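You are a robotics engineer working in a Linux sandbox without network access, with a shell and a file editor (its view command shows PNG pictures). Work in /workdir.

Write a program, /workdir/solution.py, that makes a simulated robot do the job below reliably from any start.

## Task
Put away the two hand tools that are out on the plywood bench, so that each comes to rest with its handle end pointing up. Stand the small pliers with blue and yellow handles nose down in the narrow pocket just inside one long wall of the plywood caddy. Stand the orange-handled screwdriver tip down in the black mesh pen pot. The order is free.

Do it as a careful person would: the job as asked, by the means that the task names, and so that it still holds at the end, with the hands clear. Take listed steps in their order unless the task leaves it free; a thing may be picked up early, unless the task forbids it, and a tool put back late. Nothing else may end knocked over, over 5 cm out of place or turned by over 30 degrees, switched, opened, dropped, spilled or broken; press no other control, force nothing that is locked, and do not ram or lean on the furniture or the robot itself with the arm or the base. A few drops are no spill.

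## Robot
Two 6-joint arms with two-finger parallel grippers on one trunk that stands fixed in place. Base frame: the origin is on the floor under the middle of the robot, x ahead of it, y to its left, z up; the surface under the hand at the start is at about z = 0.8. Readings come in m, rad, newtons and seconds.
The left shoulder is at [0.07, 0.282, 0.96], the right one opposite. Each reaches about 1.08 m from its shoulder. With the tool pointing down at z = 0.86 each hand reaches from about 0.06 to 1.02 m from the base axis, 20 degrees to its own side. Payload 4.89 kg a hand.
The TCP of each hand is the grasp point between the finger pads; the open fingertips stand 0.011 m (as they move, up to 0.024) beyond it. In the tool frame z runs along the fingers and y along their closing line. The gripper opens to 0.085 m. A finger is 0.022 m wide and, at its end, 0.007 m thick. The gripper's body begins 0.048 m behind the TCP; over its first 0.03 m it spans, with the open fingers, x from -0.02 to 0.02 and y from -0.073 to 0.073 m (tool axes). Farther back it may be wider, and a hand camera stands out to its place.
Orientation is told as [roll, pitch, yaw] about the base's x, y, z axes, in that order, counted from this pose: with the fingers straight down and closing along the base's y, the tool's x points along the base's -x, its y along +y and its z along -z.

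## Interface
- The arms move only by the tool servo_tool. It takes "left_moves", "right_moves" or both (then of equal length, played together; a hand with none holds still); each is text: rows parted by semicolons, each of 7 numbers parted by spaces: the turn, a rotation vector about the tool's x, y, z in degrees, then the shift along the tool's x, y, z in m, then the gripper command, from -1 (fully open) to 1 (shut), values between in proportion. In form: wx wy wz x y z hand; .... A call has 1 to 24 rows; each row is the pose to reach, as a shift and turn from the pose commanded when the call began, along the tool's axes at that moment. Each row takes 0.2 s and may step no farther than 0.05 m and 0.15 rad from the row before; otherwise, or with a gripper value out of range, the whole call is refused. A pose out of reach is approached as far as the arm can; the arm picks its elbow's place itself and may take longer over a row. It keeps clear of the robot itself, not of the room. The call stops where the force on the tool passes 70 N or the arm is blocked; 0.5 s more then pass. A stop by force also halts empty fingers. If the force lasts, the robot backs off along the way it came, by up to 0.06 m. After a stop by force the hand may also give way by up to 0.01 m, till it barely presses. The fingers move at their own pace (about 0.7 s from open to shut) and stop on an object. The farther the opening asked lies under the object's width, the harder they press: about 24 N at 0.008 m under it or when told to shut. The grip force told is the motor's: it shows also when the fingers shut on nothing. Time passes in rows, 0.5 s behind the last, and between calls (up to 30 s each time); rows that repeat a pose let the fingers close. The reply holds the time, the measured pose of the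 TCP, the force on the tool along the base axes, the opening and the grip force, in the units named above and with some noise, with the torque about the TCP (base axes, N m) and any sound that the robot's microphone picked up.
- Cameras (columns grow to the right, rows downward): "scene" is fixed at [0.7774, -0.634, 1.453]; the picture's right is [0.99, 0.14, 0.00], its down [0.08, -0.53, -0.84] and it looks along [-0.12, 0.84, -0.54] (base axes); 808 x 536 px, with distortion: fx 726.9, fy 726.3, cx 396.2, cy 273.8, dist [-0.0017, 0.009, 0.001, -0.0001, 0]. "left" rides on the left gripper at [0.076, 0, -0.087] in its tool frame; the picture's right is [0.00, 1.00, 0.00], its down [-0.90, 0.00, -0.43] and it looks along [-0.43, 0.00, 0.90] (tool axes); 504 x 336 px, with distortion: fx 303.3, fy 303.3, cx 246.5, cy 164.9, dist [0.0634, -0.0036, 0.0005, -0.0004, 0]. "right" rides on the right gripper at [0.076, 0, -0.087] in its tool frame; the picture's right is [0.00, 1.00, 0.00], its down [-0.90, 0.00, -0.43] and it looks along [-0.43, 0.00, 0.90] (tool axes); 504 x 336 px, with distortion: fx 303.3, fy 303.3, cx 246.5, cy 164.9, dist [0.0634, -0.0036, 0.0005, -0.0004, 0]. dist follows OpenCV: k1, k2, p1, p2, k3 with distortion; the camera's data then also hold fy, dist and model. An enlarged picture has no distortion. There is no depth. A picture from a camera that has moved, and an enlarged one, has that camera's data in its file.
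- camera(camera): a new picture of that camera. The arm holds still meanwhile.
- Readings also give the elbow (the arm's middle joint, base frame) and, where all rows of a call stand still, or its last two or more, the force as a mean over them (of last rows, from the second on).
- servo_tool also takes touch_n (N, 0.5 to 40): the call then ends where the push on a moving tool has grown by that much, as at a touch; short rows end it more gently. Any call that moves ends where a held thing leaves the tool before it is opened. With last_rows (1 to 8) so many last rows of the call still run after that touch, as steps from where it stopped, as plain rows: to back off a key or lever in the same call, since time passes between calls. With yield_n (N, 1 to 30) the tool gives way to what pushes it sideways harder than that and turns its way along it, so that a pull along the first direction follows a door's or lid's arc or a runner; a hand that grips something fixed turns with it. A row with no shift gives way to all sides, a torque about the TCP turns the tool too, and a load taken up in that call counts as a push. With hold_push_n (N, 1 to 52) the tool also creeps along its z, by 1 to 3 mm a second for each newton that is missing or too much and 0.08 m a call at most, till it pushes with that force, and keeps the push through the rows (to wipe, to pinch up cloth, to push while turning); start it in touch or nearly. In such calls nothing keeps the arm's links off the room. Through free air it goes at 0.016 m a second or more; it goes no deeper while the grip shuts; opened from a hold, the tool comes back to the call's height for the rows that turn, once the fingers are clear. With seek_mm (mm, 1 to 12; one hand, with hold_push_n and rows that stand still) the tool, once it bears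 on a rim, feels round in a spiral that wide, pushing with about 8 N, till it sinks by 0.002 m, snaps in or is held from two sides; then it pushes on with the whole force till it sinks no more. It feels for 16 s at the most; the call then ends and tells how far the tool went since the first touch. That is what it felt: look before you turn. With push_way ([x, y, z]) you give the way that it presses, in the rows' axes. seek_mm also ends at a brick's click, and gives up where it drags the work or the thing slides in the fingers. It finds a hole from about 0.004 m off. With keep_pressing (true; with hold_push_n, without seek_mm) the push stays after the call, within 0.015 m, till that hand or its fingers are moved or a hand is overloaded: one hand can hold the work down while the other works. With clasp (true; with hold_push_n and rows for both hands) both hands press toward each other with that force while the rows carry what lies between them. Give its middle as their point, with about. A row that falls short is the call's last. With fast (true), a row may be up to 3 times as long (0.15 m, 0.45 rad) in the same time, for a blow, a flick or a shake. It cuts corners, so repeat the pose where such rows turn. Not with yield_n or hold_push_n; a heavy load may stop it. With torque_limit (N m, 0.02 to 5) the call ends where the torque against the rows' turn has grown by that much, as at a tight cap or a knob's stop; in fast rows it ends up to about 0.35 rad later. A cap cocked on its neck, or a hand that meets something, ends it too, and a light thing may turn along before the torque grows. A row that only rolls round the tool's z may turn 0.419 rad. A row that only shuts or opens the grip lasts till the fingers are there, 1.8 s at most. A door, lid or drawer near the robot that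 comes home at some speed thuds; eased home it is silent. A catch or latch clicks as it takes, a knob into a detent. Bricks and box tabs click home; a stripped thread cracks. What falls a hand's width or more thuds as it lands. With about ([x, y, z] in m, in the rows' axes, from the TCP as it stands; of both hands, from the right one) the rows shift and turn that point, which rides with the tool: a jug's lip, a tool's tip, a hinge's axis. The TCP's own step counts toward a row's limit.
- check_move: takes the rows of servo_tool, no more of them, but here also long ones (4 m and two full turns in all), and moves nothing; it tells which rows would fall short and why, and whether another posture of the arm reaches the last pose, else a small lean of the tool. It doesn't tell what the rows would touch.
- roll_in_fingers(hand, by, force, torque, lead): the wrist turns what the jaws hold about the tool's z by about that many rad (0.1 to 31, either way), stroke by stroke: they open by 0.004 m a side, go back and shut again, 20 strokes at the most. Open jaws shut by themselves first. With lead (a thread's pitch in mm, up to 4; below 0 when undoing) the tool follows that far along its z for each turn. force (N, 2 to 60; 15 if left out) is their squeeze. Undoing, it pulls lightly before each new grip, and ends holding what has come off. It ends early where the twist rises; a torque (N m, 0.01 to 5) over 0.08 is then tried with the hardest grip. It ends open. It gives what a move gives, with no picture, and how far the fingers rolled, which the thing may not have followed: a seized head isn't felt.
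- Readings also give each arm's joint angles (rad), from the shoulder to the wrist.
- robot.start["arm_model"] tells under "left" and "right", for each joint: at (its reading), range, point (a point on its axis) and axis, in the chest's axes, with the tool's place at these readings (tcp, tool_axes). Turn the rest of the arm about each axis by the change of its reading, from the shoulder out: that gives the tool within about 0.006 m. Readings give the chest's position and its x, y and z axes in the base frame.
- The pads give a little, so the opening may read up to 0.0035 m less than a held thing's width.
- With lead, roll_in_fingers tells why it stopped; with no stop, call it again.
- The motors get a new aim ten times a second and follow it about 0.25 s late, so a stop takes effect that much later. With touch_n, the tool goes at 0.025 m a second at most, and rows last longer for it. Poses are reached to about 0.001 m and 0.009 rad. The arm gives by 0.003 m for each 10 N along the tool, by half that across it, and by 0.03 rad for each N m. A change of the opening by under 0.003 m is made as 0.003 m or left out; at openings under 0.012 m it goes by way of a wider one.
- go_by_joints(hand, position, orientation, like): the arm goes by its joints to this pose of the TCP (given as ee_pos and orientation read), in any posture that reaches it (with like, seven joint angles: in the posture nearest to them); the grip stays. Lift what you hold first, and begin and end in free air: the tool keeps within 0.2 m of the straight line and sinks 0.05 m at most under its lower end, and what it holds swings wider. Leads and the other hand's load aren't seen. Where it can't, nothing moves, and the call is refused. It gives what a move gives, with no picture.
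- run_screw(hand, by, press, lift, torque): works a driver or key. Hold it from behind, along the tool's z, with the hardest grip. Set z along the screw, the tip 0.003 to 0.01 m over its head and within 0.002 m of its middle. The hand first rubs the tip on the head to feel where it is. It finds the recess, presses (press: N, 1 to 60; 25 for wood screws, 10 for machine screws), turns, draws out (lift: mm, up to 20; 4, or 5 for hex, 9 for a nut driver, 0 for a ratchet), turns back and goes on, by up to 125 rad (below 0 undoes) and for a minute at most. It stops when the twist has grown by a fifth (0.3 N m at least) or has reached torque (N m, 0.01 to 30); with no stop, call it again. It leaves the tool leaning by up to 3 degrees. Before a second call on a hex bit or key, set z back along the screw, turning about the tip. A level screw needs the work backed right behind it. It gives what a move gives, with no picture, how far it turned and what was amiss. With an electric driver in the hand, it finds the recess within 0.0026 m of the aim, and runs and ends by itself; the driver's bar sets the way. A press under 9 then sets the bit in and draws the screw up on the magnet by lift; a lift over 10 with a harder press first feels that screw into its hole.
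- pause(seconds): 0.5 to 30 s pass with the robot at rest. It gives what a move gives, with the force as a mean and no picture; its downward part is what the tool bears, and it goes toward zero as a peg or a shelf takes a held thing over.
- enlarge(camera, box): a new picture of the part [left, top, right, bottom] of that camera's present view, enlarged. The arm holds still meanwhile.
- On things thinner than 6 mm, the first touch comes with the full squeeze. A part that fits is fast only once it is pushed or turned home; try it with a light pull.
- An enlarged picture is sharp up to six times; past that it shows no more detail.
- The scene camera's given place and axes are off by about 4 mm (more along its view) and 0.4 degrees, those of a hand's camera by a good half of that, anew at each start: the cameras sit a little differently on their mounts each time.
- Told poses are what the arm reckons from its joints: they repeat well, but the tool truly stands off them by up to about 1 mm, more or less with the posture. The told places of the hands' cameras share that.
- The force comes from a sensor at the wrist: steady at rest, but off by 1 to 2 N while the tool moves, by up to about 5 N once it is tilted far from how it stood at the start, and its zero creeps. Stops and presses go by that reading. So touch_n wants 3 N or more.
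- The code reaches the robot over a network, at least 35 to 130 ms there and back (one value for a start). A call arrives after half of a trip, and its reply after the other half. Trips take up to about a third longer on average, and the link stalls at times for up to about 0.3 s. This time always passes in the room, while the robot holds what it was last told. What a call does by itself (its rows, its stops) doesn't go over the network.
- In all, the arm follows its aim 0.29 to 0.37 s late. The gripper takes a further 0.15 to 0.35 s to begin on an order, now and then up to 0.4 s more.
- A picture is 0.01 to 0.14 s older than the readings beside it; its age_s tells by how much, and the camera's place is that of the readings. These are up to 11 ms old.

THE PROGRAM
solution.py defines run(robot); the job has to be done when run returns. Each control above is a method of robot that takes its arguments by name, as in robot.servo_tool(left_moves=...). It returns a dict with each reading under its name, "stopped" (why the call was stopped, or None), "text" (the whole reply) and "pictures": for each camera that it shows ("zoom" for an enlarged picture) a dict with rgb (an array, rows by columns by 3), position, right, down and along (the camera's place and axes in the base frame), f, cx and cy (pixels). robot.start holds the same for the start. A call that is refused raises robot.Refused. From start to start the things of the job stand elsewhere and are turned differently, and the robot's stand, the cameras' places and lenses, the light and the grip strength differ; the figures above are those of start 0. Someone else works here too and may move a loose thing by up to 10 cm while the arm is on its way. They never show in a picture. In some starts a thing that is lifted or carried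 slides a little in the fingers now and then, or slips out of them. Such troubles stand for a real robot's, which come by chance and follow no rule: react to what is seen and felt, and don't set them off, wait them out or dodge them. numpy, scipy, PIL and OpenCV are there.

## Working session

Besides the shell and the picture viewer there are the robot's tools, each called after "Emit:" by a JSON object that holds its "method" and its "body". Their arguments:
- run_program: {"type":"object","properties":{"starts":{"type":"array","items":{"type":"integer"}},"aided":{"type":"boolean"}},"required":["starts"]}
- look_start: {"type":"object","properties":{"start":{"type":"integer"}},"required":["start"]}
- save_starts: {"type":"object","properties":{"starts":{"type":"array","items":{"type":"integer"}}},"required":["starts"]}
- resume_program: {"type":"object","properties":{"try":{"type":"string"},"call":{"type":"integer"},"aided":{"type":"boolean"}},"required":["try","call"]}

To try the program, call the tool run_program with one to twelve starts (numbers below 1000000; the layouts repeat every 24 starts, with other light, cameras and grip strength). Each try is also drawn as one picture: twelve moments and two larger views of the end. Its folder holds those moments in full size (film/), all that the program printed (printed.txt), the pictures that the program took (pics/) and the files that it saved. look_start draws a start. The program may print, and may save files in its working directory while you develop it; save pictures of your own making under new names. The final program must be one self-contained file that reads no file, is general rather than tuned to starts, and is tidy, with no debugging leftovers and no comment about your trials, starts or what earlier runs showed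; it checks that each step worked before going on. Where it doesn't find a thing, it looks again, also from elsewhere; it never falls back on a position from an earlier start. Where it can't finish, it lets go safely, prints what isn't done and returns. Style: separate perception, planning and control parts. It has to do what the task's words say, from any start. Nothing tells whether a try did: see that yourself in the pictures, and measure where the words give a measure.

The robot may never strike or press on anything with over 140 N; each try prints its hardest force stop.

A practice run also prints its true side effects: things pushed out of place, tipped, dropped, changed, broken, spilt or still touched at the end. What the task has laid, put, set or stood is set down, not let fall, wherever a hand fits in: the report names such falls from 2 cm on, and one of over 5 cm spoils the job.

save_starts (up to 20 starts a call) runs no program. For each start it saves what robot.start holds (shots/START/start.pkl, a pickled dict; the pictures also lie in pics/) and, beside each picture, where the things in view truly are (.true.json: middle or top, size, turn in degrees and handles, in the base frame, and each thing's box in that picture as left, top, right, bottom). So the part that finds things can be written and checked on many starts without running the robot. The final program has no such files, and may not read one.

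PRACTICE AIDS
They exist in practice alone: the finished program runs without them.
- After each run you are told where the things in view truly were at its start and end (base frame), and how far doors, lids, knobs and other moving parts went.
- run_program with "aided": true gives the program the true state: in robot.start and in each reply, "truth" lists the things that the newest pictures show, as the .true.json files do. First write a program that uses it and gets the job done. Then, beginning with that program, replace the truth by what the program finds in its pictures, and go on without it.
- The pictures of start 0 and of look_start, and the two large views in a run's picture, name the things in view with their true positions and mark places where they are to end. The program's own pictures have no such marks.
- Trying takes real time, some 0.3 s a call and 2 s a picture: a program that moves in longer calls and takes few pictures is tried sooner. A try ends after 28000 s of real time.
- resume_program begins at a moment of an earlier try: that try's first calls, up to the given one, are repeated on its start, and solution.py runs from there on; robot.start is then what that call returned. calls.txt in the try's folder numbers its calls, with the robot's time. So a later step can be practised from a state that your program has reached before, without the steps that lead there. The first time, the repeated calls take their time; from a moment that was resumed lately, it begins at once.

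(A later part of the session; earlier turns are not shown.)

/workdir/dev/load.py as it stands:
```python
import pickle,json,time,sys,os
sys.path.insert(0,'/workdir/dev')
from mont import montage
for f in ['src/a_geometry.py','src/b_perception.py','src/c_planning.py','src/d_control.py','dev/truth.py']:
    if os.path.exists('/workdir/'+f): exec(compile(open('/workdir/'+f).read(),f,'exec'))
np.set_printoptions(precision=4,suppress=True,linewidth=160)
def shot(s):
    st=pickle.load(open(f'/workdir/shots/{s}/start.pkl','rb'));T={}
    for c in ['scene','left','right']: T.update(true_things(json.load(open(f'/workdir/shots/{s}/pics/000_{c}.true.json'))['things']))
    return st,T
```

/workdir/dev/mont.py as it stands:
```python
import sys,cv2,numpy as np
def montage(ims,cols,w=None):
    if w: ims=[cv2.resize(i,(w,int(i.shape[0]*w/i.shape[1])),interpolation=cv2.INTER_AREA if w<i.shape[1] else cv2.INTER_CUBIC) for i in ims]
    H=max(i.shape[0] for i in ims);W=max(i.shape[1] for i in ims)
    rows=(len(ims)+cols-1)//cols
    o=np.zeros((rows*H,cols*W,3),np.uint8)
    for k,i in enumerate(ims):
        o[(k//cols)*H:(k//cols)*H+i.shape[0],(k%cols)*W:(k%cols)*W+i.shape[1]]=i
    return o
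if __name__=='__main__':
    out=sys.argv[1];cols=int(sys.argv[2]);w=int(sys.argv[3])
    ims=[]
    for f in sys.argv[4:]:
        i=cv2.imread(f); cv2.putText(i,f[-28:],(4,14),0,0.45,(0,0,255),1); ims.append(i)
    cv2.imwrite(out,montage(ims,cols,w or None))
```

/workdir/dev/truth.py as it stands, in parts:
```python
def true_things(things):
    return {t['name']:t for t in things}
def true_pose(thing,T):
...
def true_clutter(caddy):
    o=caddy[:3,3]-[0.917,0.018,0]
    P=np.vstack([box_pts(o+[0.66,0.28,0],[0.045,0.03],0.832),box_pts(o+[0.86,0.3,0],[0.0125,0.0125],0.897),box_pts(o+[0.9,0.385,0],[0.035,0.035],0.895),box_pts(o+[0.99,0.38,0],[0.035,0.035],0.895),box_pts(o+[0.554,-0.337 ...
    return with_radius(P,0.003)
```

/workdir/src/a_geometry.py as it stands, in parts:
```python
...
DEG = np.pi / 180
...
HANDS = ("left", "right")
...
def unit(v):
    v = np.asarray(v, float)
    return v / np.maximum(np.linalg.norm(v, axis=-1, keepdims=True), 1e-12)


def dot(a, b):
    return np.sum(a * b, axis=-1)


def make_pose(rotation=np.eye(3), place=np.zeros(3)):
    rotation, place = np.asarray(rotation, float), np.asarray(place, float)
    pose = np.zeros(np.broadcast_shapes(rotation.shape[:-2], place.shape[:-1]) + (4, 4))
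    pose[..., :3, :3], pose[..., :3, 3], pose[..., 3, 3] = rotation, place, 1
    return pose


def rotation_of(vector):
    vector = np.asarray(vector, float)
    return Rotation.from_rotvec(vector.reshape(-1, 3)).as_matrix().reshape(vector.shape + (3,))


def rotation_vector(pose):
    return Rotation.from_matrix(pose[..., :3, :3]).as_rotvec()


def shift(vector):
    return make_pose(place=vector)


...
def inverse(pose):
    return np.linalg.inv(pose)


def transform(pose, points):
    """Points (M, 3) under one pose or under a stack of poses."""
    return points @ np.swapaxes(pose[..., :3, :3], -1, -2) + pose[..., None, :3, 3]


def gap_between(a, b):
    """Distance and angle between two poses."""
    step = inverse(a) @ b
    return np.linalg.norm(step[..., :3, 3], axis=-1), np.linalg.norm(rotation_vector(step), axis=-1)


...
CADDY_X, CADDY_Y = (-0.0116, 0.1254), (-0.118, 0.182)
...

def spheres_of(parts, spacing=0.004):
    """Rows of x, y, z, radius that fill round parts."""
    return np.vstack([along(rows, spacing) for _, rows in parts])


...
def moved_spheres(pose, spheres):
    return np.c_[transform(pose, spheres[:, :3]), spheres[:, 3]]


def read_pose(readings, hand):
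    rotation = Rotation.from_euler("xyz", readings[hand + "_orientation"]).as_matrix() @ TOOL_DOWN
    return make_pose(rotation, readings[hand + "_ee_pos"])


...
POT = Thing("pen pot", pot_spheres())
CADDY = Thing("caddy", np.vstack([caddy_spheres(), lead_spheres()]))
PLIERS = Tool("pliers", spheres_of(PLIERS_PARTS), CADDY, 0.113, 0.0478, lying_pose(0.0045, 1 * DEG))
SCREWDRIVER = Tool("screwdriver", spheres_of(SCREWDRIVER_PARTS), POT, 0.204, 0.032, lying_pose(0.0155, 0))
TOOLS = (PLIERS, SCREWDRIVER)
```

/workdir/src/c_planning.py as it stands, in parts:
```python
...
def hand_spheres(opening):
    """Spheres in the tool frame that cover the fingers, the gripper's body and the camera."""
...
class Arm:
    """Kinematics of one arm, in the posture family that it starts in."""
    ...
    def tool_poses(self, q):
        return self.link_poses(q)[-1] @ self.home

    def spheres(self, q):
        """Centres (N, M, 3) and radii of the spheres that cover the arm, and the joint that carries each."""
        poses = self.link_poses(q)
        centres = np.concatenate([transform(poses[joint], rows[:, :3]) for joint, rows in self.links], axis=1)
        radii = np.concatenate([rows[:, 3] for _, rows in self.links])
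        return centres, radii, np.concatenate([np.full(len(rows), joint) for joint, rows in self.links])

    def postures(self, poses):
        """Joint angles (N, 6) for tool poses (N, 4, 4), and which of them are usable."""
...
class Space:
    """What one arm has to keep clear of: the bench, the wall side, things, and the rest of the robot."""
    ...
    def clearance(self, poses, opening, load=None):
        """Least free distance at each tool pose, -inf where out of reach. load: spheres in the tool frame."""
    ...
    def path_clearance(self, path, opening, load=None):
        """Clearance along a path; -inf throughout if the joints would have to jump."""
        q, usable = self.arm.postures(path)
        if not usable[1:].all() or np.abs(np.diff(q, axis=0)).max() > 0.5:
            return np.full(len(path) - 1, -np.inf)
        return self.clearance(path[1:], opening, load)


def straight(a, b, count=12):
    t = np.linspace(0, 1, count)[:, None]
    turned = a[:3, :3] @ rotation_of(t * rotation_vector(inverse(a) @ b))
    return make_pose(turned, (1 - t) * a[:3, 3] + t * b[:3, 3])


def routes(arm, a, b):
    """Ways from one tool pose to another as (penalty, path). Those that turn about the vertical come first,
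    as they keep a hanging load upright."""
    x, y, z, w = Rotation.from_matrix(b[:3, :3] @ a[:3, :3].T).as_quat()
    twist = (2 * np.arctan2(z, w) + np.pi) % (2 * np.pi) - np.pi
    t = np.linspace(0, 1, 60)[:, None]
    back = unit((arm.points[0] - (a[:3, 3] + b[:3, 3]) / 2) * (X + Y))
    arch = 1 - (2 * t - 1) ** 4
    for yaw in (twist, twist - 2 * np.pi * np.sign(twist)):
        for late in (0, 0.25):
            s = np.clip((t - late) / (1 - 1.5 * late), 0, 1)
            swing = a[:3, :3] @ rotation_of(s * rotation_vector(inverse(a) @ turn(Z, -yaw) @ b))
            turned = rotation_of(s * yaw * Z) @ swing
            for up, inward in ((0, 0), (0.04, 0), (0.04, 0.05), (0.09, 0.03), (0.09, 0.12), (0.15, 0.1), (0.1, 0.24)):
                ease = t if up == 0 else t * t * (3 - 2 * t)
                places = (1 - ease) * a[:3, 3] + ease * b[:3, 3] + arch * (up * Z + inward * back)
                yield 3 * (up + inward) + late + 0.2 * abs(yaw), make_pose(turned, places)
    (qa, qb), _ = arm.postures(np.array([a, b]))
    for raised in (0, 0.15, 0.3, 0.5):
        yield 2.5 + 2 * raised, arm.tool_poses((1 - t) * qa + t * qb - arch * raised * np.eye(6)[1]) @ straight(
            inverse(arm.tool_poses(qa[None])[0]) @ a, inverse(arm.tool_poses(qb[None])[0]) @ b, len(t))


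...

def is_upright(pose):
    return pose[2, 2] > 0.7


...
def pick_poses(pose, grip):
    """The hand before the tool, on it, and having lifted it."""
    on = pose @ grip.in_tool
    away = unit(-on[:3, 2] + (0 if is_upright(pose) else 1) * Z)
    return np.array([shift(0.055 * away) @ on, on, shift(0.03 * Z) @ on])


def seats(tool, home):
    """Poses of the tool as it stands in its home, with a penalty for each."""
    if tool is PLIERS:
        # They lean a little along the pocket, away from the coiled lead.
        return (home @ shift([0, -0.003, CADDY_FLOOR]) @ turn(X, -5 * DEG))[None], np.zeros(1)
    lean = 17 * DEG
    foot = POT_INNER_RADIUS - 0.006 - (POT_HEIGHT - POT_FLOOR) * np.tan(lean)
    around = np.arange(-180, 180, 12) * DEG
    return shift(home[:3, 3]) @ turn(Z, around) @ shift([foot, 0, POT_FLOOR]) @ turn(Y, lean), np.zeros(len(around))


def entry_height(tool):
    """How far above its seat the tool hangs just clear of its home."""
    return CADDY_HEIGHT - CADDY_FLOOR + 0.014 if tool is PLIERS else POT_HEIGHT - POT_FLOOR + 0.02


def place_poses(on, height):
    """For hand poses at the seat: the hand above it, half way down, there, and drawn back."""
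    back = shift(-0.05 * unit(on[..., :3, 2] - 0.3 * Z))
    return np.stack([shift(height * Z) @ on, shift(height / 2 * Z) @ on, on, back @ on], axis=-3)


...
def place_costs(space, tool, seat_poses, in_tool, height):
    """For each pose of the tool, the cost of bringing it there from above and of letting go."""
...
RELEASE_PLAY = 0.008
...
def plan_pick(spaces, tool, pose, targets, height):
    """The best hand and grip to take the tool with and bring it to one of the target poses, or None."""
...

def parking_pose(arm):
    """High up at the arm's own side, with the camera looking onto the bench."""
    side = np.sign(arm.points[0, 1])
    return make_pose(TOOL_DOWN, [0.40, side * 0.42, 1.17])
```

```bash
cd /workdir; python3 - <<'E'
s=open('src/c_planning.py').read()
a=s.index("def routes(");b=s.index("def is_upright")
s=s[:a]+'''def crossings(arm, a, b, count=50):
    """Ways from one tool pose to another as (penalty, path): turning about the vertical in either sense,
    which keeps a hanging load upright, and joint by joint."""
    t = np.linspace(0, 1, count)[:, None]
    _, _, z, w = Rotation.from_matrix(b[:3, :3] @ a[:3, :3].T).as_quat()
    twist = (2 * np.arctan2(z, w) + np.pi) % (2 * np.pi) - np.pi
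    for yaw in (twist, twist - np.copysign(2 * np.pi, twist)):
        swing = straight(a, make_pose(rotation_of(-yaw * Z) @ b[:3, :3], b[:3, 3]), count)
        yield 0.2 * abs(yaw), make_pose(rotation_of(t * yaw * Z) @ swing[:, :3, :3], swing[:, :3, 3])
    (qa, qb), _ = arm.postures(np.array([a, b]))
    path = arm.tool_poses((1 - t) * qa + t * qb)
    yield 2.5, path @ straight(inverse(path[0]) @ a, inverse(path[-1]) @ b, count)


def departures(arm, pose):
    """Ways from a pose up and toward the arm's base, where there is more room to turn, as (penalty, path)."""
    t = np.linspace(0, np.pi / 2, 14)[:, None]
    back = unit((arm.points[0] - pose[:3, 3]) * (X + Y))
    for up, inward in ((0, 0), (0.04, 0), (0.03, 0.06), (0.09, 0), (0.09, 0.07), (0.09, 0.17), (0.16, 0.1),
                       (0.14, 0.3), (0.14, -0.1)):
        yield 2 * (up + abs(inward)), shift(up * np.sin(t) * Z + inward * (1 - np.cos(t)) * back) @ pose


def plan_route(space, a, b, opening, load=None):
    """The cheapest clear path from a to b and its cost, or (None, inf)."""
    first, last = space.clearance(np.array([a, b]), opening, load)
    if last < 0:
        return None, np.inf
    needed = max(min(first - 0.001, last - 0.002, 0.008), -0.05)

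    def cost_of(path):
        free = space.path_clearance(path, opening, load)
        length = np.sum(gap_between(path[:-1], path[1:]) * np.array([[1], [0.15]]), axis=0)
        return np.inf if free.min() < needed else 1500 * np.sum(np.maximum(0.022 - free, 0) * length)

    ends = [[(penalty + (cost_of(path) if penalty else 0), path) for penalty, path in departures(space.arm, pose)]
            for pose in (a, b)]
    best, least = None, np.inf
    for (cost_a, leave), (cost_b, arrive) in sorted(itertools.product(*ends), key=lambda pair: pair[0][0] + pair[1][0]):
        if cost_a + cost_b >= least:
            break
        for penalty, path in crossings(space.arm, leave[-1], arrive[-1]):
            cost = cost_a + cost_b + penalty
            cost += cost_of(path) if cost < least else 0
            if cost < least:
                best, least = np.concatenate([leave, path, arrive[::-1]]), cost
    return best, least


'''+s[b:]
a=s.index("def parking_pose")
s=s[:a]+'''def aimed_pose(camera_place, point, up):
    """The hand pose that puts its camera at a place, looking at a point, with the fingers toward up."""
    along_ = unit(point - camera_place)
    down = unit(up - along_ * dot(up, along_))
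    return make_pose(np.c_[np.cross(down, along_), down, along_], camera_place) @ inverse(HAND_CAMERA)


def parking_pose(arm, point=np.array([0.75, 0.0, 0.85])):
    """High up at the arm's own side, with the camera on the given point."""
    place = np.array([0.36, np.copysign(0.42, arm.points[0, 1]), 1.25])
    return aimed_pose(place, point, Z)
'''
open('src/c_planning.py','w').write(s)
s=open('src/a_geometry.py').read()
s=s.replace('''def spheres_of(''','''HAND_CAMERA = make_pose(np.c_[Y, unit([-0.9026, 0, -0.4304]), unit([-0.4304, 0, 0.9026])], [0.076, 0, -0.087])


def spheres_of(''')
open('src/a_geometry.py','w').write(s)
E
python3 dev/t_plan.py; python3 - <<'E'
exec(open('/workdir/dev/load.py').read())
st,T=shot(3)
for h in HANDS:
    a=Arm(st,h);p=parking_pose(a);print(p,a.postures(p[None]))
E
```

```text
 0 | left  slant  46 top 1 op 0.072 cost 2.5 free 0.030 0.003 q7 -2.95 -2.90 1.1s | left  slant  85 top 0 op 0.058 cost 2.7 free 0.030 0.028 q7  0.16 -0.04 2.0s
 1 | left  slant  54 top 1 op 0.072 cost 6.2 free 0.008 0.003 q7  1.59 -2.92 1.1s | left  slant  95 top 1 op 0.058 cost 4.1 free 0.010 0.018 q7 -1.62  3.01 1.1s
 2 | left  slant  46 top 1 op 0.072 cost 2.6 free 0.030 0.003 q7 -2.40 -2.84 1.1s | left  slant  85 top 0 op 0.058 cost 2.9 free 0.029 0.028 q7 -1.61  0.04 2.7s
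 3 | right slant  46 top 1 op 0.072 cost 3.1 free 0.028 0.003 q7 -1.89 -2.84 1.3s | right slant  75 top 1 op 0.058 cost 1.5 free 0.015 0.030 q7  0.84  2.91 2.5s
 4 | right slant  46 top 1 op 0.072 cost 4.3 free 0.030 0.003 q7 -0.24 -2.89 2.0s | right slant  95 top 1 op 0.058 cost 3.2 free 0.018 0.027 q7 -1.06 -3.00 2.8s
 5 | left  slant  54 top 1 op 0.072 cost 3.5 free 0.020 0.003 q7 -1.81 -2.85 1.3s | right slant  95 top 1 op 0.058 cost 3.1 free 0.018 0.016 q7 -2.21  3.00 1.2s
 6 | left  slant  46 top 1 op 0.072 cost 3.0 free 0.027 0.003 q7 -1.79 -2.84 1.2s | left  slant  85 top 0 op 0.058 cost 3.3 free 0.030 0.028 q7 -2.46  0.04 2.7s
 7 | right slant  46 top 1 op 0.072 cost 3.2 free 0.028 0.003 q7 -1.80 -2.95 1.2s | right slant  85 top 1 op 0.058 cost 2.0 free 0.030 0.018 q7  0.37  2.85 2.8s
 8 | left  slant  46 top 1 op 0.072 cost 2.8 free 0.030 0.003 q7 -2.10 -2.84 1.2s | left  slant  85 top 0 op 0.058 cost 3.3 free 0.030 0.022 q7 -2.80  0.01 2.5s
 9 | left  slant  46 top 1 op 0.072 cost 3.5 free 0.008 0.003 q7 -2.86 -2.84 1.2s | left  slant  65 top 1 op 0.058 cost 1.0 free 0.030 0.030 q7 -1.28 -2.79 3.1s
10 | left  slant  50 top 1 op 0.072 cost 4.9 free 0.030 0.003 q7  2.15 -2.86 1.7s | left  slant  65 top 1 op 0.058 cost 1.0 free 0.030 0.030 q7  0.87 -2.87 2.6s
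11 | right slant  46 top 1 op 0.072 cost 3.8 free 0.012 0.003 q7 -1.54 -2.91 1.3s | left  slant  95 top 0 op 0.058 cost 3.2 free 0.018 0.014 q7 -0.06  0.01 1.9s
12 | left  slant  46 top 1 op 0.072 cost 2.9 free 0.028 0.003 q7 -1.85 -2.80 1.4s | left  slant  95 top 0 op 0.058 cost 3.8 free 0.018 0.019 q7  0.36  0.01 1.5s
13 | left  slant  46 top 1 op 0.072 cost 3.0 free 0.023 0.003 q7 -1.73 -2.89 1.3s | left  slant  95 top 1 op 0.058 cost 3.8 free 0.018 0.018 q7  1.68 -3.00 2.3s
14 | left  slant  46 top 1 op 0.072 cost 2.7 free 0.030 0.003 q7 -2.40 -2.86 1.5s | left  slant  75 top 1 op 0.058 cost 1.3 free 0.030 0.015 q7  1.21  2.88 2.7s
15 | left  slant  46 top 1 op 0.072 cost 4.4 free 0.030 0.003 q7 -0.17 -2.84 3.0s | left  slant  95 top 0 op 0.058 cost 4.0 free 0.018 0.014 q7 -1.59 -0.02 2.1s
16 | right slant  46 top 1 op 0.072 cost 2.9 free 0.030 0.003 q7 -2.17 -2.89 1.1s | right slant  65 top 1 op 0.058 cost 0.8 free 0.030 0.026 q7  1.59 -0.16 3.0s
17 | left  slant  46 top 1 op 0.072 cost 3.1 free 0.014 0.003 q7 -1.58 -2.86 1.6s | left  slant  75 top 0 op 0.058 cost 3.0 free 0.030 0.020 q7 -2.24  0.05 2.6s
18 | left  slant  50 top 1 op 0.072 cost 4.8 free 0.030 0.003 q7  2.88 -2.91 1.3s | right slant  65 top 1 op 0.058 cost 1.1 free 0.030 0.030 q7  0.77  2.87 3.1s
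19 | right slant  50 top 1 op 0.072 cost 3.5 free 0.020 0.003 q7 -1.68 -2.89 1.3s | left  slant  85 top 0 op 0.058 cost 3.0 free 0.030 0.021 q7  1.59 -0.02 2.1s
20 | left  slant  50 top 1 op 0.072 cost 3.3 free 0.030 0.003 q7 -2.57 -2.92 2.2s | right slant  85 top 0 op 0.058 cost 2.8 free 0.030 0.028 q7 -1.06 -0.03 2.2s
21 | left  slant  50 top 1 op 0.072 cost 4.8 free 0.030 0.003 q7  2.83 -2.91 1.6s | left  slant  65 top 1 op 0.058 cost 1.1 free 0.025 0.020 q7 -0.76 -2.81 2.5s
22 | left  slant  50 top 1 op 0.072 cost 4.9 free 0.030 0.003 q7  1.74 -2.90 1.8s | left  slant  75 top 0 op 0.058 cost 7.0 free 0.001 0.008 q7  1.67  0.01 1.0s
23 | left  slant  46 top 1 op 0.072 cost 4.5 free 0.030 0.003 q7 -0.33 -2.85 2.4s | left  slant  65 top 1 op 0.058 cost 1.1 free 0.030 0.030 q7  0.34 -2.80 2.8s
[[-0.5917  0.7328  0.3361  0.4342]
 [ 0.6372  0.6805 -0.3619  0.3401]
 [-0.4939  0.     -0.8695  1.2119]
 [ 0.      0.      0.      1.    ]] (array([[-0.5008, -0.548 ,  1.8975,  1.4883,  1.0718, -1.2867]]), array([ True]))
[[-0.5917 -0.7328  0.3361  0.4342]
 [-0.6372  0.6805  0.3619 -0.3401]
 [-0.4939 -0.     -0.8695  1.2119]
 [ 0.      0.      0.      1.    ]] (array([[-0.5009, -0.547 ,  1.8972,  1.4882,  1.0711, -1.2889]]), array([ True]))
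```

```bash
cd /workdir; cat > dev/aided1.py <<'E'
import pickle
np.set_printoptions(precision=4,suppress=True,linewidth=160)
def proj(c,P):
    P=np.atleast_2d(P)-c['position'];z=P@c['along']
    return np.c_[c['f']*(P@c['right'])/z+c['cx'],c['f']*(P@c['down'])/z+c['cy']]
class Bot:
    def __init__(s,robot):
        s.robot=robot;s.r=robot.start;s.g={h:0.085 for h in HANDS};s.T=true_things(robot.start['truth']);s.n=0
        s.arms={h:Arm(robot.start,h) for h in HANDS}
    def pose(s,h): return read_pose(s.r,h)
    def rows(s,h,P,**kw):
        D=inverse(s.pose(h))@P;g=1-2*s.g[h]/0.085
        txt=';'.join(' '.join('%.5f'%v for v in [*np.degrees(rotation_vector(d)),*d[:3,3],g]) for d in D)
        s.r=s.robot.servo_tool(**{h+'_moves':txt},**kw);s.T.update(true_things(s.r['truth']))
        if s.r['stopped']: print('STOPPED',s.r['stopped'],s.r['t'])
        return s.r['stopped']
    def follow(s,h,path,step=0.035,tn=0.12,**kw):
        d,a=gap_between(path[:-1],path[1:]);L=np.r_[0,np.cumsum(np.maximum(d/step,a/tn)+1e-6)]
        n=int(np.ceil(L[-1]));P=[]
        for x in np.linspace(0,L[-1],n+1)[1:]:
            i=min(np.searchsorted(L,x,'right')-1,len(path)-2);f=(x-L[i])/(L[i+1]-L[i]);D=inverse(path[i])@path[i+1]
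            P.append(path[i]@make_pose(rotation_of(f*rotation_vector(D)),f*D[:3,3]))
        for i in range(0,n,24):
            if s.rows(h,np.array(P[i:i+24]),**kw): return False
        e=gap_between(s.pose(h),path[-1])
        if e[0]>0.002 or e[1]>0.015: print('SHORT',e)
        return True
    def line(s,h,T,**kw): return s.follow(h,straight(s.pose(h),T,2),**kw)
    def grip(s,h,w):
        s.g[h]=w;s.rows(h,s.pose(h)[None]);print(' grip',w,s.r[h+'_opening'],s.r[h+'_grip_force'],s.r[h+'_contact_force'],s.r[h+'_torque'])
    def snap(s,name,cam,pts=None,info=None):
        r=s.robot.camera(camera=cam);pic=r['pictures'][cam];s.T.update(true_things(r['truth']))
        out=dict(name=name,cam=cam,wide=pic,truth=r['truth'],readings={k:v for k,v in s.r.items() if k not in('pictures','truth','text')},info=info)
        if pts is not None:
            uv=proj(pic,pts);H,W=pic['rgb'].shape[:2];c=(uv.min(0)+uv.max(0))/2;hh=max(np.ptp(uv[:,0])/3,np.ptp(uv[:,1])/2)*1.15+14;hh=min(max(hh,H/12),H/2-1)
            c=np.clip(c,[hh*1.5,hh],[W-hh*1.5,H-hh])
            out['zoom']=s.robot.enlarge(camera=cam,box=[int(c[0]-1.5*hh),int(c[1]-hh),int(c[0]+1.5*hh),int(c[1]+hh)])['pictures']['zoom']
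        s.n+=1;pickle.dump(out,open(f'{s.n:02d}_{name}.pkl','wb'))
    def show(s,*names):
        for n in names: print('   truth',{k:v for k,v in s.T[n].items() if k in('name','centre','yaw','tilt','foot_top_z','now','pivot','axis','handles')})
def run(robot):
    b=Bot(robot);P={t:true_pose(t,b.T) for t in (PLIERS,SCREWDRIVER,POT,CADDY)}
    wall=P[CADDY]@shift([CADDY_X[1],0,0]);cl=true_clutter(P[CADDY])
    other=lambda h:'left' if h=='right' else 'right'
    def space(h,skip=None):
        oa=b.arms[other(h)];c,r,_=oa.spheres(oa.postures(b.pose(other(h))[None])[0])
        return Space(b.arms[h],[cl,np.c_[c[0],r+0.02],moved_spheres(b.pose(other(h)),hand_spheres(0.085))]+[moved_spheres(P[t],t.spheres) for t in P if t is not skip],wall)
    def goto(h,T,skip=None,w=None,load=None):
        path,c=plan_route(space(h,skip),b.pose(h),T,w or b.g[h],load);print(' route',h,round(c,2))
        return b.follow(h,path)
    pts=lambda t,T:transform(T,t.spheres[:,:3])
    for h in HANDS: goto(h,parking_pose(b.arms[h]))
    for h in HANDS: b.snap('park',h)
    for tool in TOOLS:
        names=['small pliers','pliers handle','coiled usb lead','plywood caddy'] if tool is PLIERS else ['cross screwdriver','pen pot']
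        for attempt in range(3):
            P[tool]=true_pose(tool,b.T);P[POT]=true_pose(POT,b.T)
            if P[tool] is None: print('fallen');break
            tg=seats(tool,P[tool.home]);H=entry_height(tool)
            p=plan_pick({h:space(h,tool) for h in HANDS},tool,P[tool],tg,H);h=p.hand;G=p.grip.in_tool
            print(tool.name,h,'slant',np.arccos(-G[2,2])/DEG,'top',G[2,0]>0,G[:3,3])
            pre,on,lift=pick_poses(p.pose,p.grip);b.g[h]=p.grip.opening
            goto(h,shift(0.07*Z)@pre if space(h).clearance((shift(0.07*Z)@pre)[None],0.07)[0]>0 else pre);b.snap('hover',h,pts(tool,P[tool]),P[tool])
            if gap_between(true_pose(tool,b.T),P[tool])[0]>0.003: print('MOVED at hover',b.r['t']);b.show(*names[:2]);continue
            b.line(h,pre);b.snap('pre',h,pts(tool,P[tool]),P[tool])
            if gap_between(true_pose(tool,b.T),P[tool])[0]>0.003: print('MOVED at pre',b.r['t']);b.show(*names[:2]);b.line(h,shift(0.07*Z)@pre);continue
            b.line(h,on,step=0.012);b.snap('on',h,None,P[tool])
            if gap_between(true_pose(tool,b.T),P[tool])[0]>0.003: print('MOVED at on',b.r['t']);b.show(*names[:2]);b.line(h,shift(0.07*Z)@pre);continue
            break
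        if P[tool] is None: continue
        b.grip(h,0);b.line(h,lift,step=0.01);held=inverse(G)
        b.snap('lift',h,pts(tool,b.pose(h)@held),held);b.show(*names[:2]);print('   nominal',(b.pose(h)@held)[:3].T,b.r[h+'_contact_force'],b.r[h+'_opening'])
        load=moved_spheres(held,tool.spheres[::3])
        for attempt in range(2):
            P[POT]=true_pose(POT,b.T);tg=seats(tool,P[tool.home])
            c=place_costs(space(h,tool),tool,tg[0],G,H);E=shift(H*Z)@tg[0]@G
            c=c+0.3*np.abs(b.arms[h].postures(E)[0]-b.arms[h].postures(b.pose(h)[None])[0]).max(1);seat=tg[0][c.argmin()]
            ent,_,on,back=place_poses(seat@G,H)
            ok=goto(h,ent,tool,tool.width,load)
            b.snap('entry',h,pts(tool,b.pose(h)@held),held)
            if gap_between(true_pose(POT,b.T),P[POT])[0]<0.003: break
            print('POT MOVED')
        both=np.vstack([pts(tool,b.pose(h)@held),pts(tool,seat)])
        b.snap('entry',other(h),both,held);b.snap('entry','scene',both,held)
        b.show(*names[:2]);print('   nominal',(b.pose(h)@held)[:3].T,b.r[h+'_contact_force'],b.r[h+'_opening'])
        if ok:
            b.line(h,shift(0.018*Z)@on,step=0.005,touch_n=4);print(' down',(b.pose(h)[:3,3]-on[:3,3]),b.r[h+'_contact_force'])
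            b.snap('half',h,pts(tool,b.pose(h)@held),held)
            b.line(h,shift(-0.006*Z)@on,step=0.001,touch_n=3.5);print(' touch',(b.pose(h)[:3,3]-on[:3,3]),b.r[h+'_contact_force'])
            b.snap('seat','scene',pts(tool,seat),held);b.show(*names)
            b.grip(h,tool.width+RELEASE_PLAY);b.snap('open','scene',pts(tool,seat),held);b.show(*names)
            b.line(h,back,step=0.01);b.snap('back',h,pts(tool,seat),seat);b.show(*names)
            P[tool]=seat
        b.g[h]=0.085;goto(h,parking_pose(b.arms[h]))
        for cam in (*HANDS,'scene'): b.snap('done',cam,pts(tool,seat),seat)
        b.show(*names)
    robot.pause(seconds=10);b.snap('end','scene');b.show('small pliers','cross screwdriver','pen pot')
E
cat src/a_geometry.py src/c_planning.py dev/truth.py dev/aided1.py > solution.py
```

```text
(no output)
```

Emit:
{"method": "run_program", "body": {"starts": [2], "aided": true}}

```text
start 2: the program ran to its end; ended at 88 s after 82 calls; force stops 0; side effects: none; picture: runs/006_start2/film.png
truly, at the start (base frame, m): small pliers middle [0.689, -0.119, 0.856], turned 101.0 degrees; front pocket of the caddy top [0.917, 0.018, 0.804], turned -90.0 degrees; cross screwdriver middle [0.745, 0.036, 0.815], turned 63.0 degrees; pen pot middle [0.791, -0.134, 0.849], turned 97.0 degrees; pliers handle middle [0.694, -0.141, 0.872], turned to 0.0 degrees (shut 0.0, open 28.0); laptop lid middle [0.554, -0.337, 0.813], turned to -0.0 degrees (shut 0.0, open 125.0); laptop middle [0.554, -0.337, 0.805], turned -90.0 degrees; sponge middle [0.66, 0.28, 0.816]; full white filament spool middle [0.92, 0.37, 1.273], turned -90.0 degrees
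truly, at the end (base frame, m): small pliers middle [0.917, 0.029, 0.859], turned 90.0 degrees; front pocket of the caddy top [0.917, 0.018, 0.804], turned -90.0 degrees; cross screwdriver middle [0.818, -0.153, 0.905], turned 142.0 degrees; pen pot middle [0.793, -0.135, 0.849], turned 96.0 degrees; laptop lid middle [0.554, -0.337, 0.813], turned to -0.0 degrees (shut 0.0, open 125.0); laptop middle [0.554, -0.337, 0.805], turned -90.0 degrees
truly, parts that move: pliers handle turns from 0 (shut) to 28 (open) degrees: 0 at the start, 0 to 0 on the way, 0 at the end; laptop lid turns from 0 (shut) to 125 (open) degrees: -0 at the start, -0 to -0 on the way, -0 at the end
 ]
 [ 0.891  -0.454   0.    ]
 [-0.454  -0.891  -0.0017]
 [ 0.7916  0.1273  0.8456]] [-0.3, -0.7, -0.5] 0.0336
 route left 0.81
SHORT (np.float64(0.0025860302178086986), np.float64(0.00561610974368818))
   truth {'name': 'cross screwdriver', 'centre': [0.817, -0.152, 1.016], 'yaw': 144.0, 'tilt': 73, 'foot_top_z': [0.914, 1.119], 'handles': [[0.831, -0.161, 1.07]]}
   truth {'name': 'pen pot', 'centre': [0.791, -0.134, 0.849], 'yaw': 97.0, 'tilt': 0, 'foot_top_z': [0.8, 0.898]}
   nominal [[ 0.7743 -0.5628 -0.2893]
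 [ 0.5868  0.8097 -0.0045]
 [ 0.2368 -0.1663  0.9572]
 [ 0.7931 -0.1347  0.9197]] [0.8, 0.3, -3.1] 0.0336
 down [0.0002 0.0001 0.0173] [0.7, 0.5, -3.2]
STOPPED stopped in row 20 (left hand): the force on the tool changed by as much as was asked; the commanded pose now lies on the row's line, as far along as the tool got 67.9
 touch [0.0001 0.0003 0.0015] [1.9, -0.1, -1.0]
   truth {'name': 'cross screwdriver', 'centre': [0.818, -0.153, 0.905], 'yaw': 142.0, 'tilt': 73, 'foot_top_z': [0.802, 1.007], 'handles': [[0.831, -0.163, 0.959]]}
   truth {'name': 'pen pot', 'centre': [0.793, -0.135, 0.849], 'yaw': 96.0, 'tilt': 0, 'foot_top_z': [0.8, 0.898]}
 grip 0.04 0.0405 0.1 [1.4, 0.5, -2.8] [-0.18, -0.31, -0.15]
   truth {'name': 'cross screwdriver', 'centre': [0.818, -0.153, 0.905], 'yaw': 142.0, 'tilt': 73, 'foot_top_z': [0.802, 1.007], 'handles': [[0.832, -0.163, 0.958]]}
   truth {'name': 'pen pot', 'centre': [0.793, -0.135, 0.849], 'yaw': 96.0, 'tilt': 0, 'foot_top_z': [0.8, 0.898]}
   truth {'name': 'cross screwdriver', 'centre': [0.818, -0.153, 0.905], 'yaw': 142.0, 'tilt': 73, 'foot_top_z': [0.802, 1.007], 'handles': [[0.832, -0.163, 0.958]]}
   truth {'name': 'pen pot', 'centre': [0.793, -0.135, 0.849], 'yaw': 96.0, 'tilt': 0, 'foot_top_z': [0.8, 0.898]}
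 route left 0.04
   truth {'name': 'cross screwdriver', 'centre': [0.818, -0.153, 0.905], 'yaw': 142.0, 'tilt': 73, 'foot_top_z': [0.802, 1.007], 'handles': [[0.832, -0.163, 0.958]]}
   truth {'name': 'pen pot', 'centre': [0.793, -0.135, 0.849], 'yaw': 96.0, 'tilt': 0, 'foot_top_z': [0.8, 0.898]}
   truth {'name': 'small pliers', 'centre': [0.917, 0.029, 0.859], 'yaw': 90.0, 'tilt': 7, 'foot_top_z': [0.801, 0.917]}
   truth {'name': 'cross screwdriver', 'centre': [0.818, -0.153, 0.905], 'yaw': 142.0, 'tilt': 73, 'foot_top_z': [0.802, 1.007], 'handles': [[0.832, -0.163, 0.958]]}
   truth {'name': 'pen pot', 'centre': [0.793, -0.135, 0.849], 'yaw': 96.0, 'tilt': 0, 'foot_top_z': [0.8, 0.898]}
```

```bash
cd /workdir; head -42 runs/006_start2/printed.txt | cut -c1-220; cat > dev/snaps.py <<'E'
import sys,pickle,glob,cv2,numpy as np
sys.path.insert(0,'dev')
from mont import montage
ims=[]
for f in sorted(glob.glob(sys.argv[1]+'/*.pkl')):
    if len(sys.argv)>2 and not any(k in f.split('/')[-1] for k in sys.argv[2:]): continue
    d=pickle.load(open(f,'rb'))
    for k in ('wide','zoom'):
        if k in d and not (k=='wide' and d['cam']=='scene' and 'zoom' in d):
            i=cv2.resize(np.ascontiguousarray(d[k]['rgb'][...,::-1]),(378,252),interpolation=cv2.INTER_AREA);cv2.putText(i,f.split('/')[-1][:-4]+' '+d['cam'],(4,14),0,0.45,(0,0,255),1);ims.append(i)
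cv2.imwrite('dev/m1.png',montage(ims,5))
E
python3 dev/snaps.py runs/006_start2 0{1..9}_ 1{0..3}_; cp dev/m1.png dev/m2.png;  python3 dev/snaps.py runs/006_start2 1{7..9}_ 2{0..9}_ 3{0..9}_
```

```text
 route left 0.16
 route right 0.16
pliers left slant 46.0 top True [-0.009   0.      0.1027]
 route left 0.43
 grip 0 0.0476 25.7 [-0.2, 1.1, -0.7] [-0.08, -0.19, -0.1]
   truth {'name': 'small pliers', 'centre': [0.689, -0.12, 0.885], 'yaw': 101.0, 'tilt': 1, 'foot_top_z': [0.829, 0.942]}
   truth {'name': 'pliers handle', 'centre': [0.693, -0.141, 0.901], 'axis': [0.98, 0.19, -0.01], 'pivot': [0.69, -0.129, 0.865], 'now': -0.0}
   nominal [[ 0.9812  0.1929 -0.0029]
 [-0.1929  0.9812 -0.0014]
 [ 0.0025  0.0019  1.    ]
 [ 0.6904 -0.1281  0.8297]] [0.1, 1.2, -1.5] 0.0476
 route left 0.86
   truth {'name': 'small pliers', 'centre': [0.918, 0.028, 0.935], 'yaw': 89.0, 'tilt': 5, 'foot_top_z': [0.877, 0.992]}
   truth {'name': 'pliers handle', 'centre': [0.918, 0.008, 0.953], 'axis': [1.0, -0.01, -0.01], 'pivot': [0.917, 0.018, 0.915], 'now': -0.0}
   nominal [[ 1.     -0.0035 -0.002 ]
 [ 0.0033  0.9963 -0.0864]
 [ 0.0023  0.0864  0.9963]
 [ 0.9177  0.0153  0.8804]] [0.6, 0.7, -2.3] 0.0476
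 down [-0.0002 -0.0016  0.0177] [0.8, 1.0, -1.3]
STOPPED stopped in row 21 (left hand): the force on the tool changed by as much as was asked; the commanded pose now lies on the row's line, as far along as the tool got 30.2
 touch [ 0.     -0.0006  0.001 ] [0.9, 1.1, 0.1]
   truth {'name': 'small pliers', 'centre': [0.917, 0.028, 0.859], 'yaw': 90.0, 'tilt': 6, 'foot_top_z': [0.802, 0.917]}
   truth {'name': 'pliers handle', 'centre': [0.917, 0.007, 0.877], 'axis': [1.0, 0.0, 0.0], 'pivot': [0.917, 0.017, 0.84], 'now': -0.0}
   truth {'name': 'coiled usb lead', 'centre': [0.973, -0.02, 0.866], 'yaw': 2.0, 'tilt': 90, 'foot_top_z': [0.804, 0.927]}
   truth {'name': 'plywood caddy', 'centre': [0.974, 0.05, 0.833], 'yaw': -90.0, 'tilt': 0, 'foot_top_z': [0.8, 0.866]}
 grip 0.0558 0.0568 0.0 [0.3, 1.3, -0.7] [-0.09, -0.1, -0.13]
   truth {'name': 'small pliers', 'centre': [0.917, 0.029, 0.859], 'yaw': 90.0, 'tilt': 7, 'foot_top_z': [0.801, 0.917]}
   truth {'name': 'pliers handle', 'centre': [0.917, 0.009, 0.878], 'axis': [1.0, 0.0, 0.0], 'pivot': [0.917, 0.018, 0.84], 'now': 0.0}
   truth {'name': 'coiled usb lead', 'centre': [0.973, -0.02, 0.866], 'yaw': 90.0, 'tilt': 90, 'foot_top_z': [0.804, 0.927]}
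   truth {'name': 'plywood caddy', 'centre': [0.974, 0.05, 0.833], 'yaw': -90.0, 'tilt': 0, 'foot_top_z': [0.8, 0.866]}
   truth {'name': 'small pliers', 'centre': [0.917, 0.029, 0.859], 'yaw': 90.0, 'tilt': 7, 'foot_top_z': [0.801, 0.917]}
   truth {'name': 'pliers handle', 'centre': [0.917, 0.009, 0.878], 'axis': [1.0, 0.0, 0.0], 'pivot': [0.917, 0.018, 0.84], 'now': 0.0}
   truth {'name': 'coiled usb lead', 'centre': [0.973, -0.02, 0.866], 'yaw': 5.0, 'tilt': 90, 'foot_top_z': [0.804, 0.927]}
   truth {'name': 'plywood caddy', 'centre': [0.974, 0.05, 0.833], 'yaw': -90.0, 'tilt': 0, 'foot_top_z': [0.8, 0.866]}
 route left 1.14
   truth {'name': 'small pliers', 'centre': [0.917, 0.029, 0.859], 'yaw': 90.0, 'tilt': 7, 'foot_top_z': [0.801, 0.917]}
   truth {'name': 'pliers handle', 'centre': [0.917, 0.009, 0.878], 'axis': [1.0, 0.0, 0.0], 'pivot': [0.917, 0.018, 0.84], 'now': 0.0}
   truth {'name': 'coiled usb lead', 'centre': [0.973, -0.02, 0.866], 'yaw': 5.0, 'tilt': 90, 'foot_top_z': [0.804, 0.927]}
   truth {'name': 'plywood caddy', 'centre': [0.974, 0.05, 0.833], 'yaw': -90.0, 'tilt': 0, 'foot_top_z': [0.8, 0.866]}
screwdriver left slant 85.0 top False [-0.0117  0.      0.156 ]
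 route left 0.24
SHORT (np.float64(0.0028599938080852228), np.float64(0.006152206114257659))
```

View /workdir/dev/m2.png

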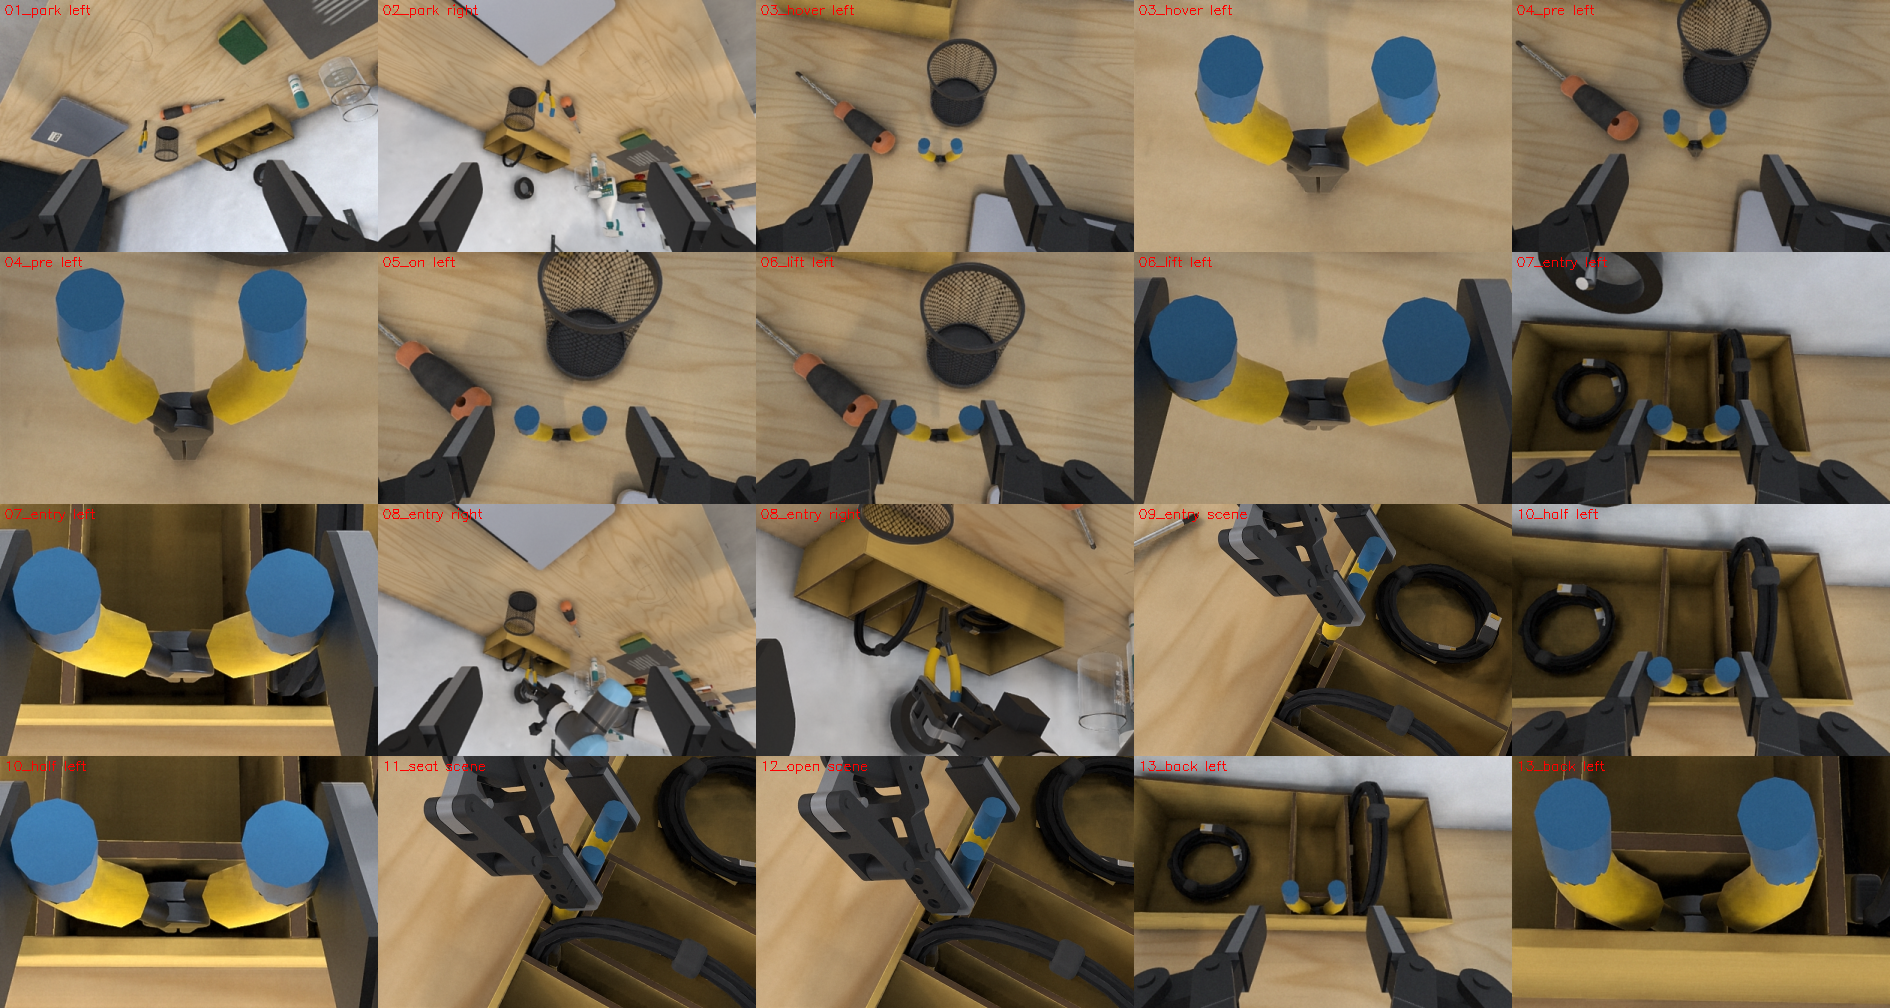

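View /workdir/dev/m1.png

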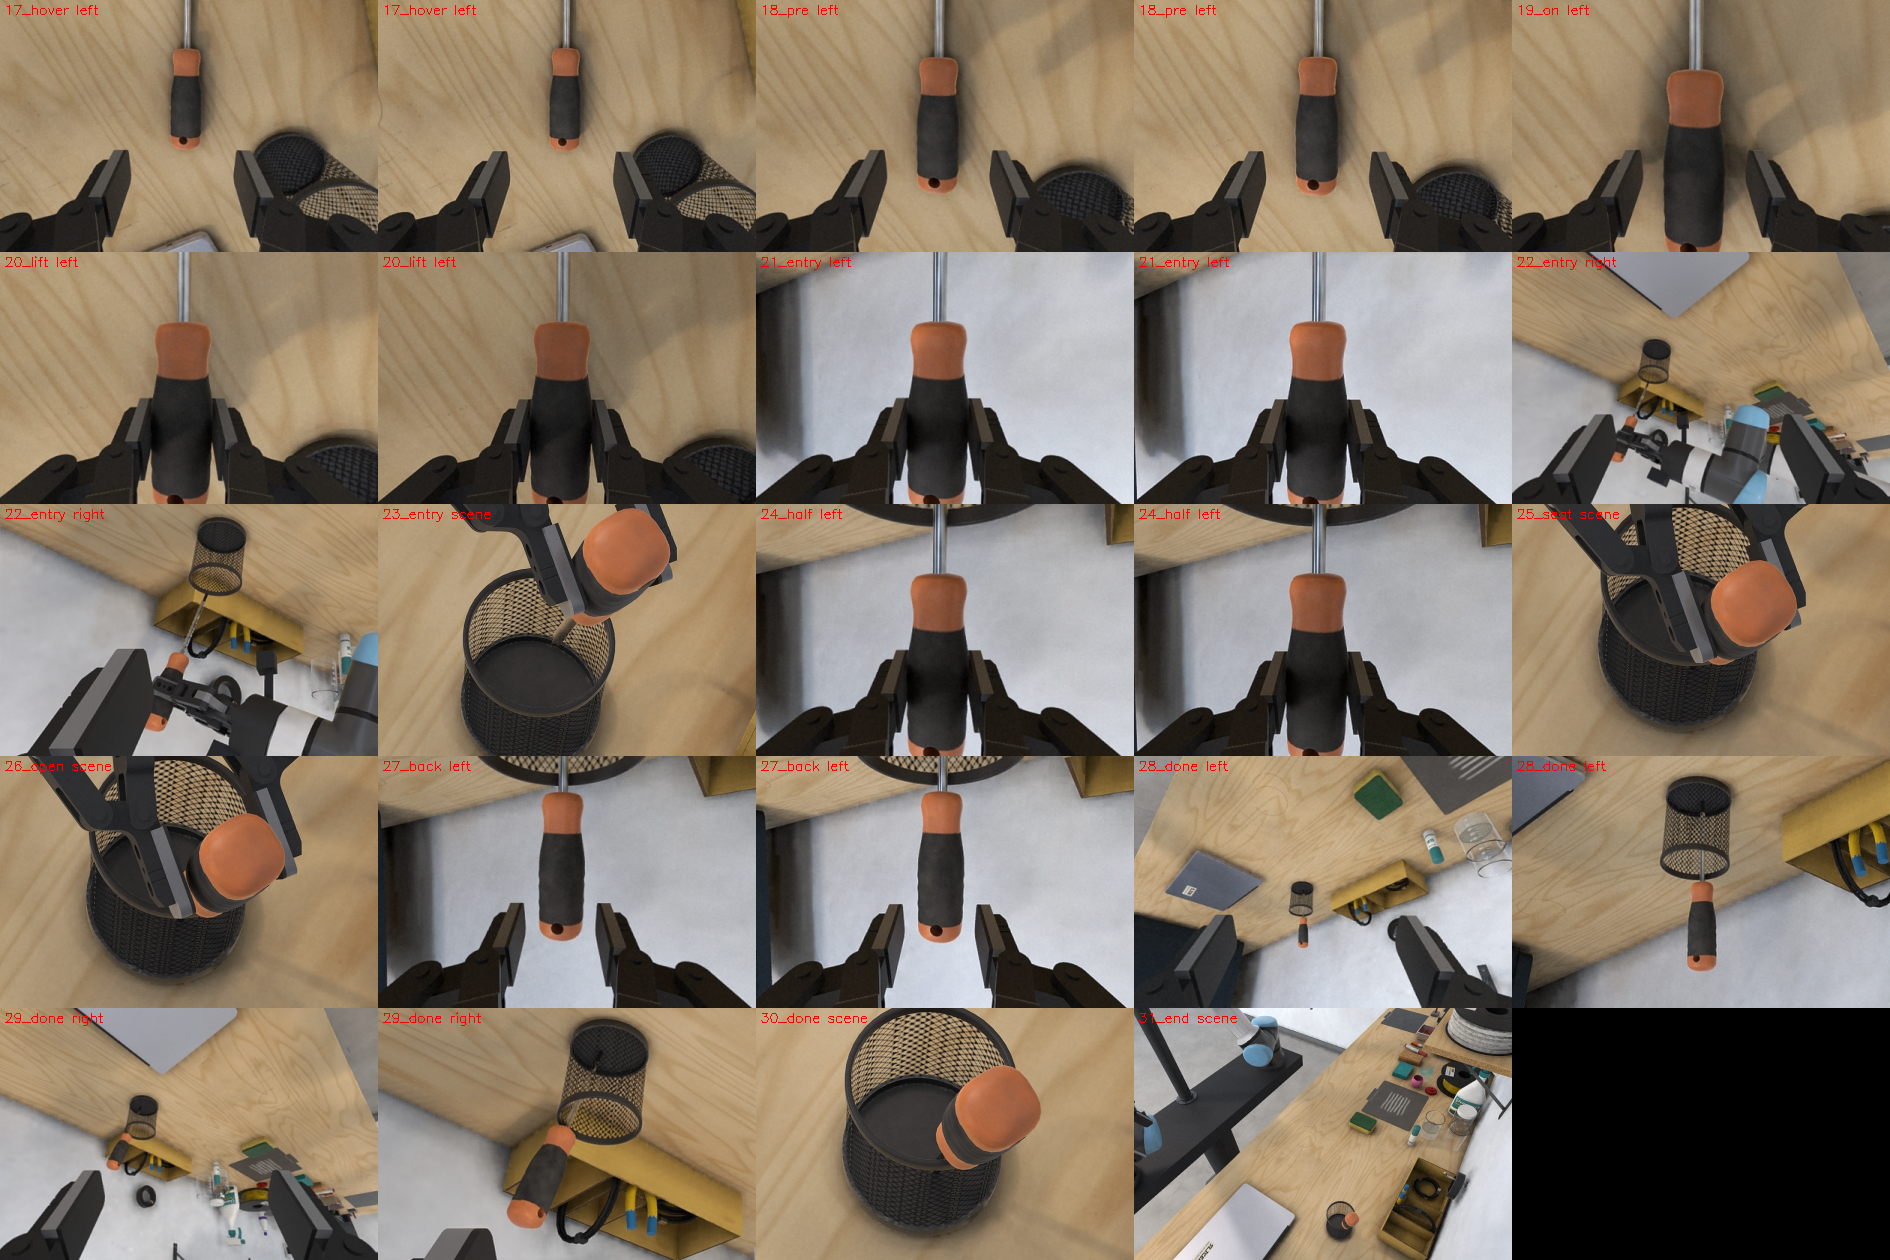

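```bash
cd /workdir; sed -i 's/foot = POT_INNER_RADIUS - 0.006/foot = POT_INNER_RADIUS - 0.009/' src/c_planning.py; cat >> dev/aided1.py <<'E'
_run=run
def run(robot):
    import sys,traceback
    so=sys.stdout;sys.stdout=open('log.txt','w')
    try: _run(robot)
    except Exception: traceback.print_exc(file=sys.stdout);traceback.print_exc(file=so)
    finally: sys.stdout.close();sys.stdout=so
E
cat src/a_geometry.py src/c_planning.py dev/truth.py dev/aided1.py > solution.py; df -h . | tail -1; du -sh runs/006_start2
```

```text
/dev/vda        252G  1.6G   80G   2% /
68M	runs/006_start2
```

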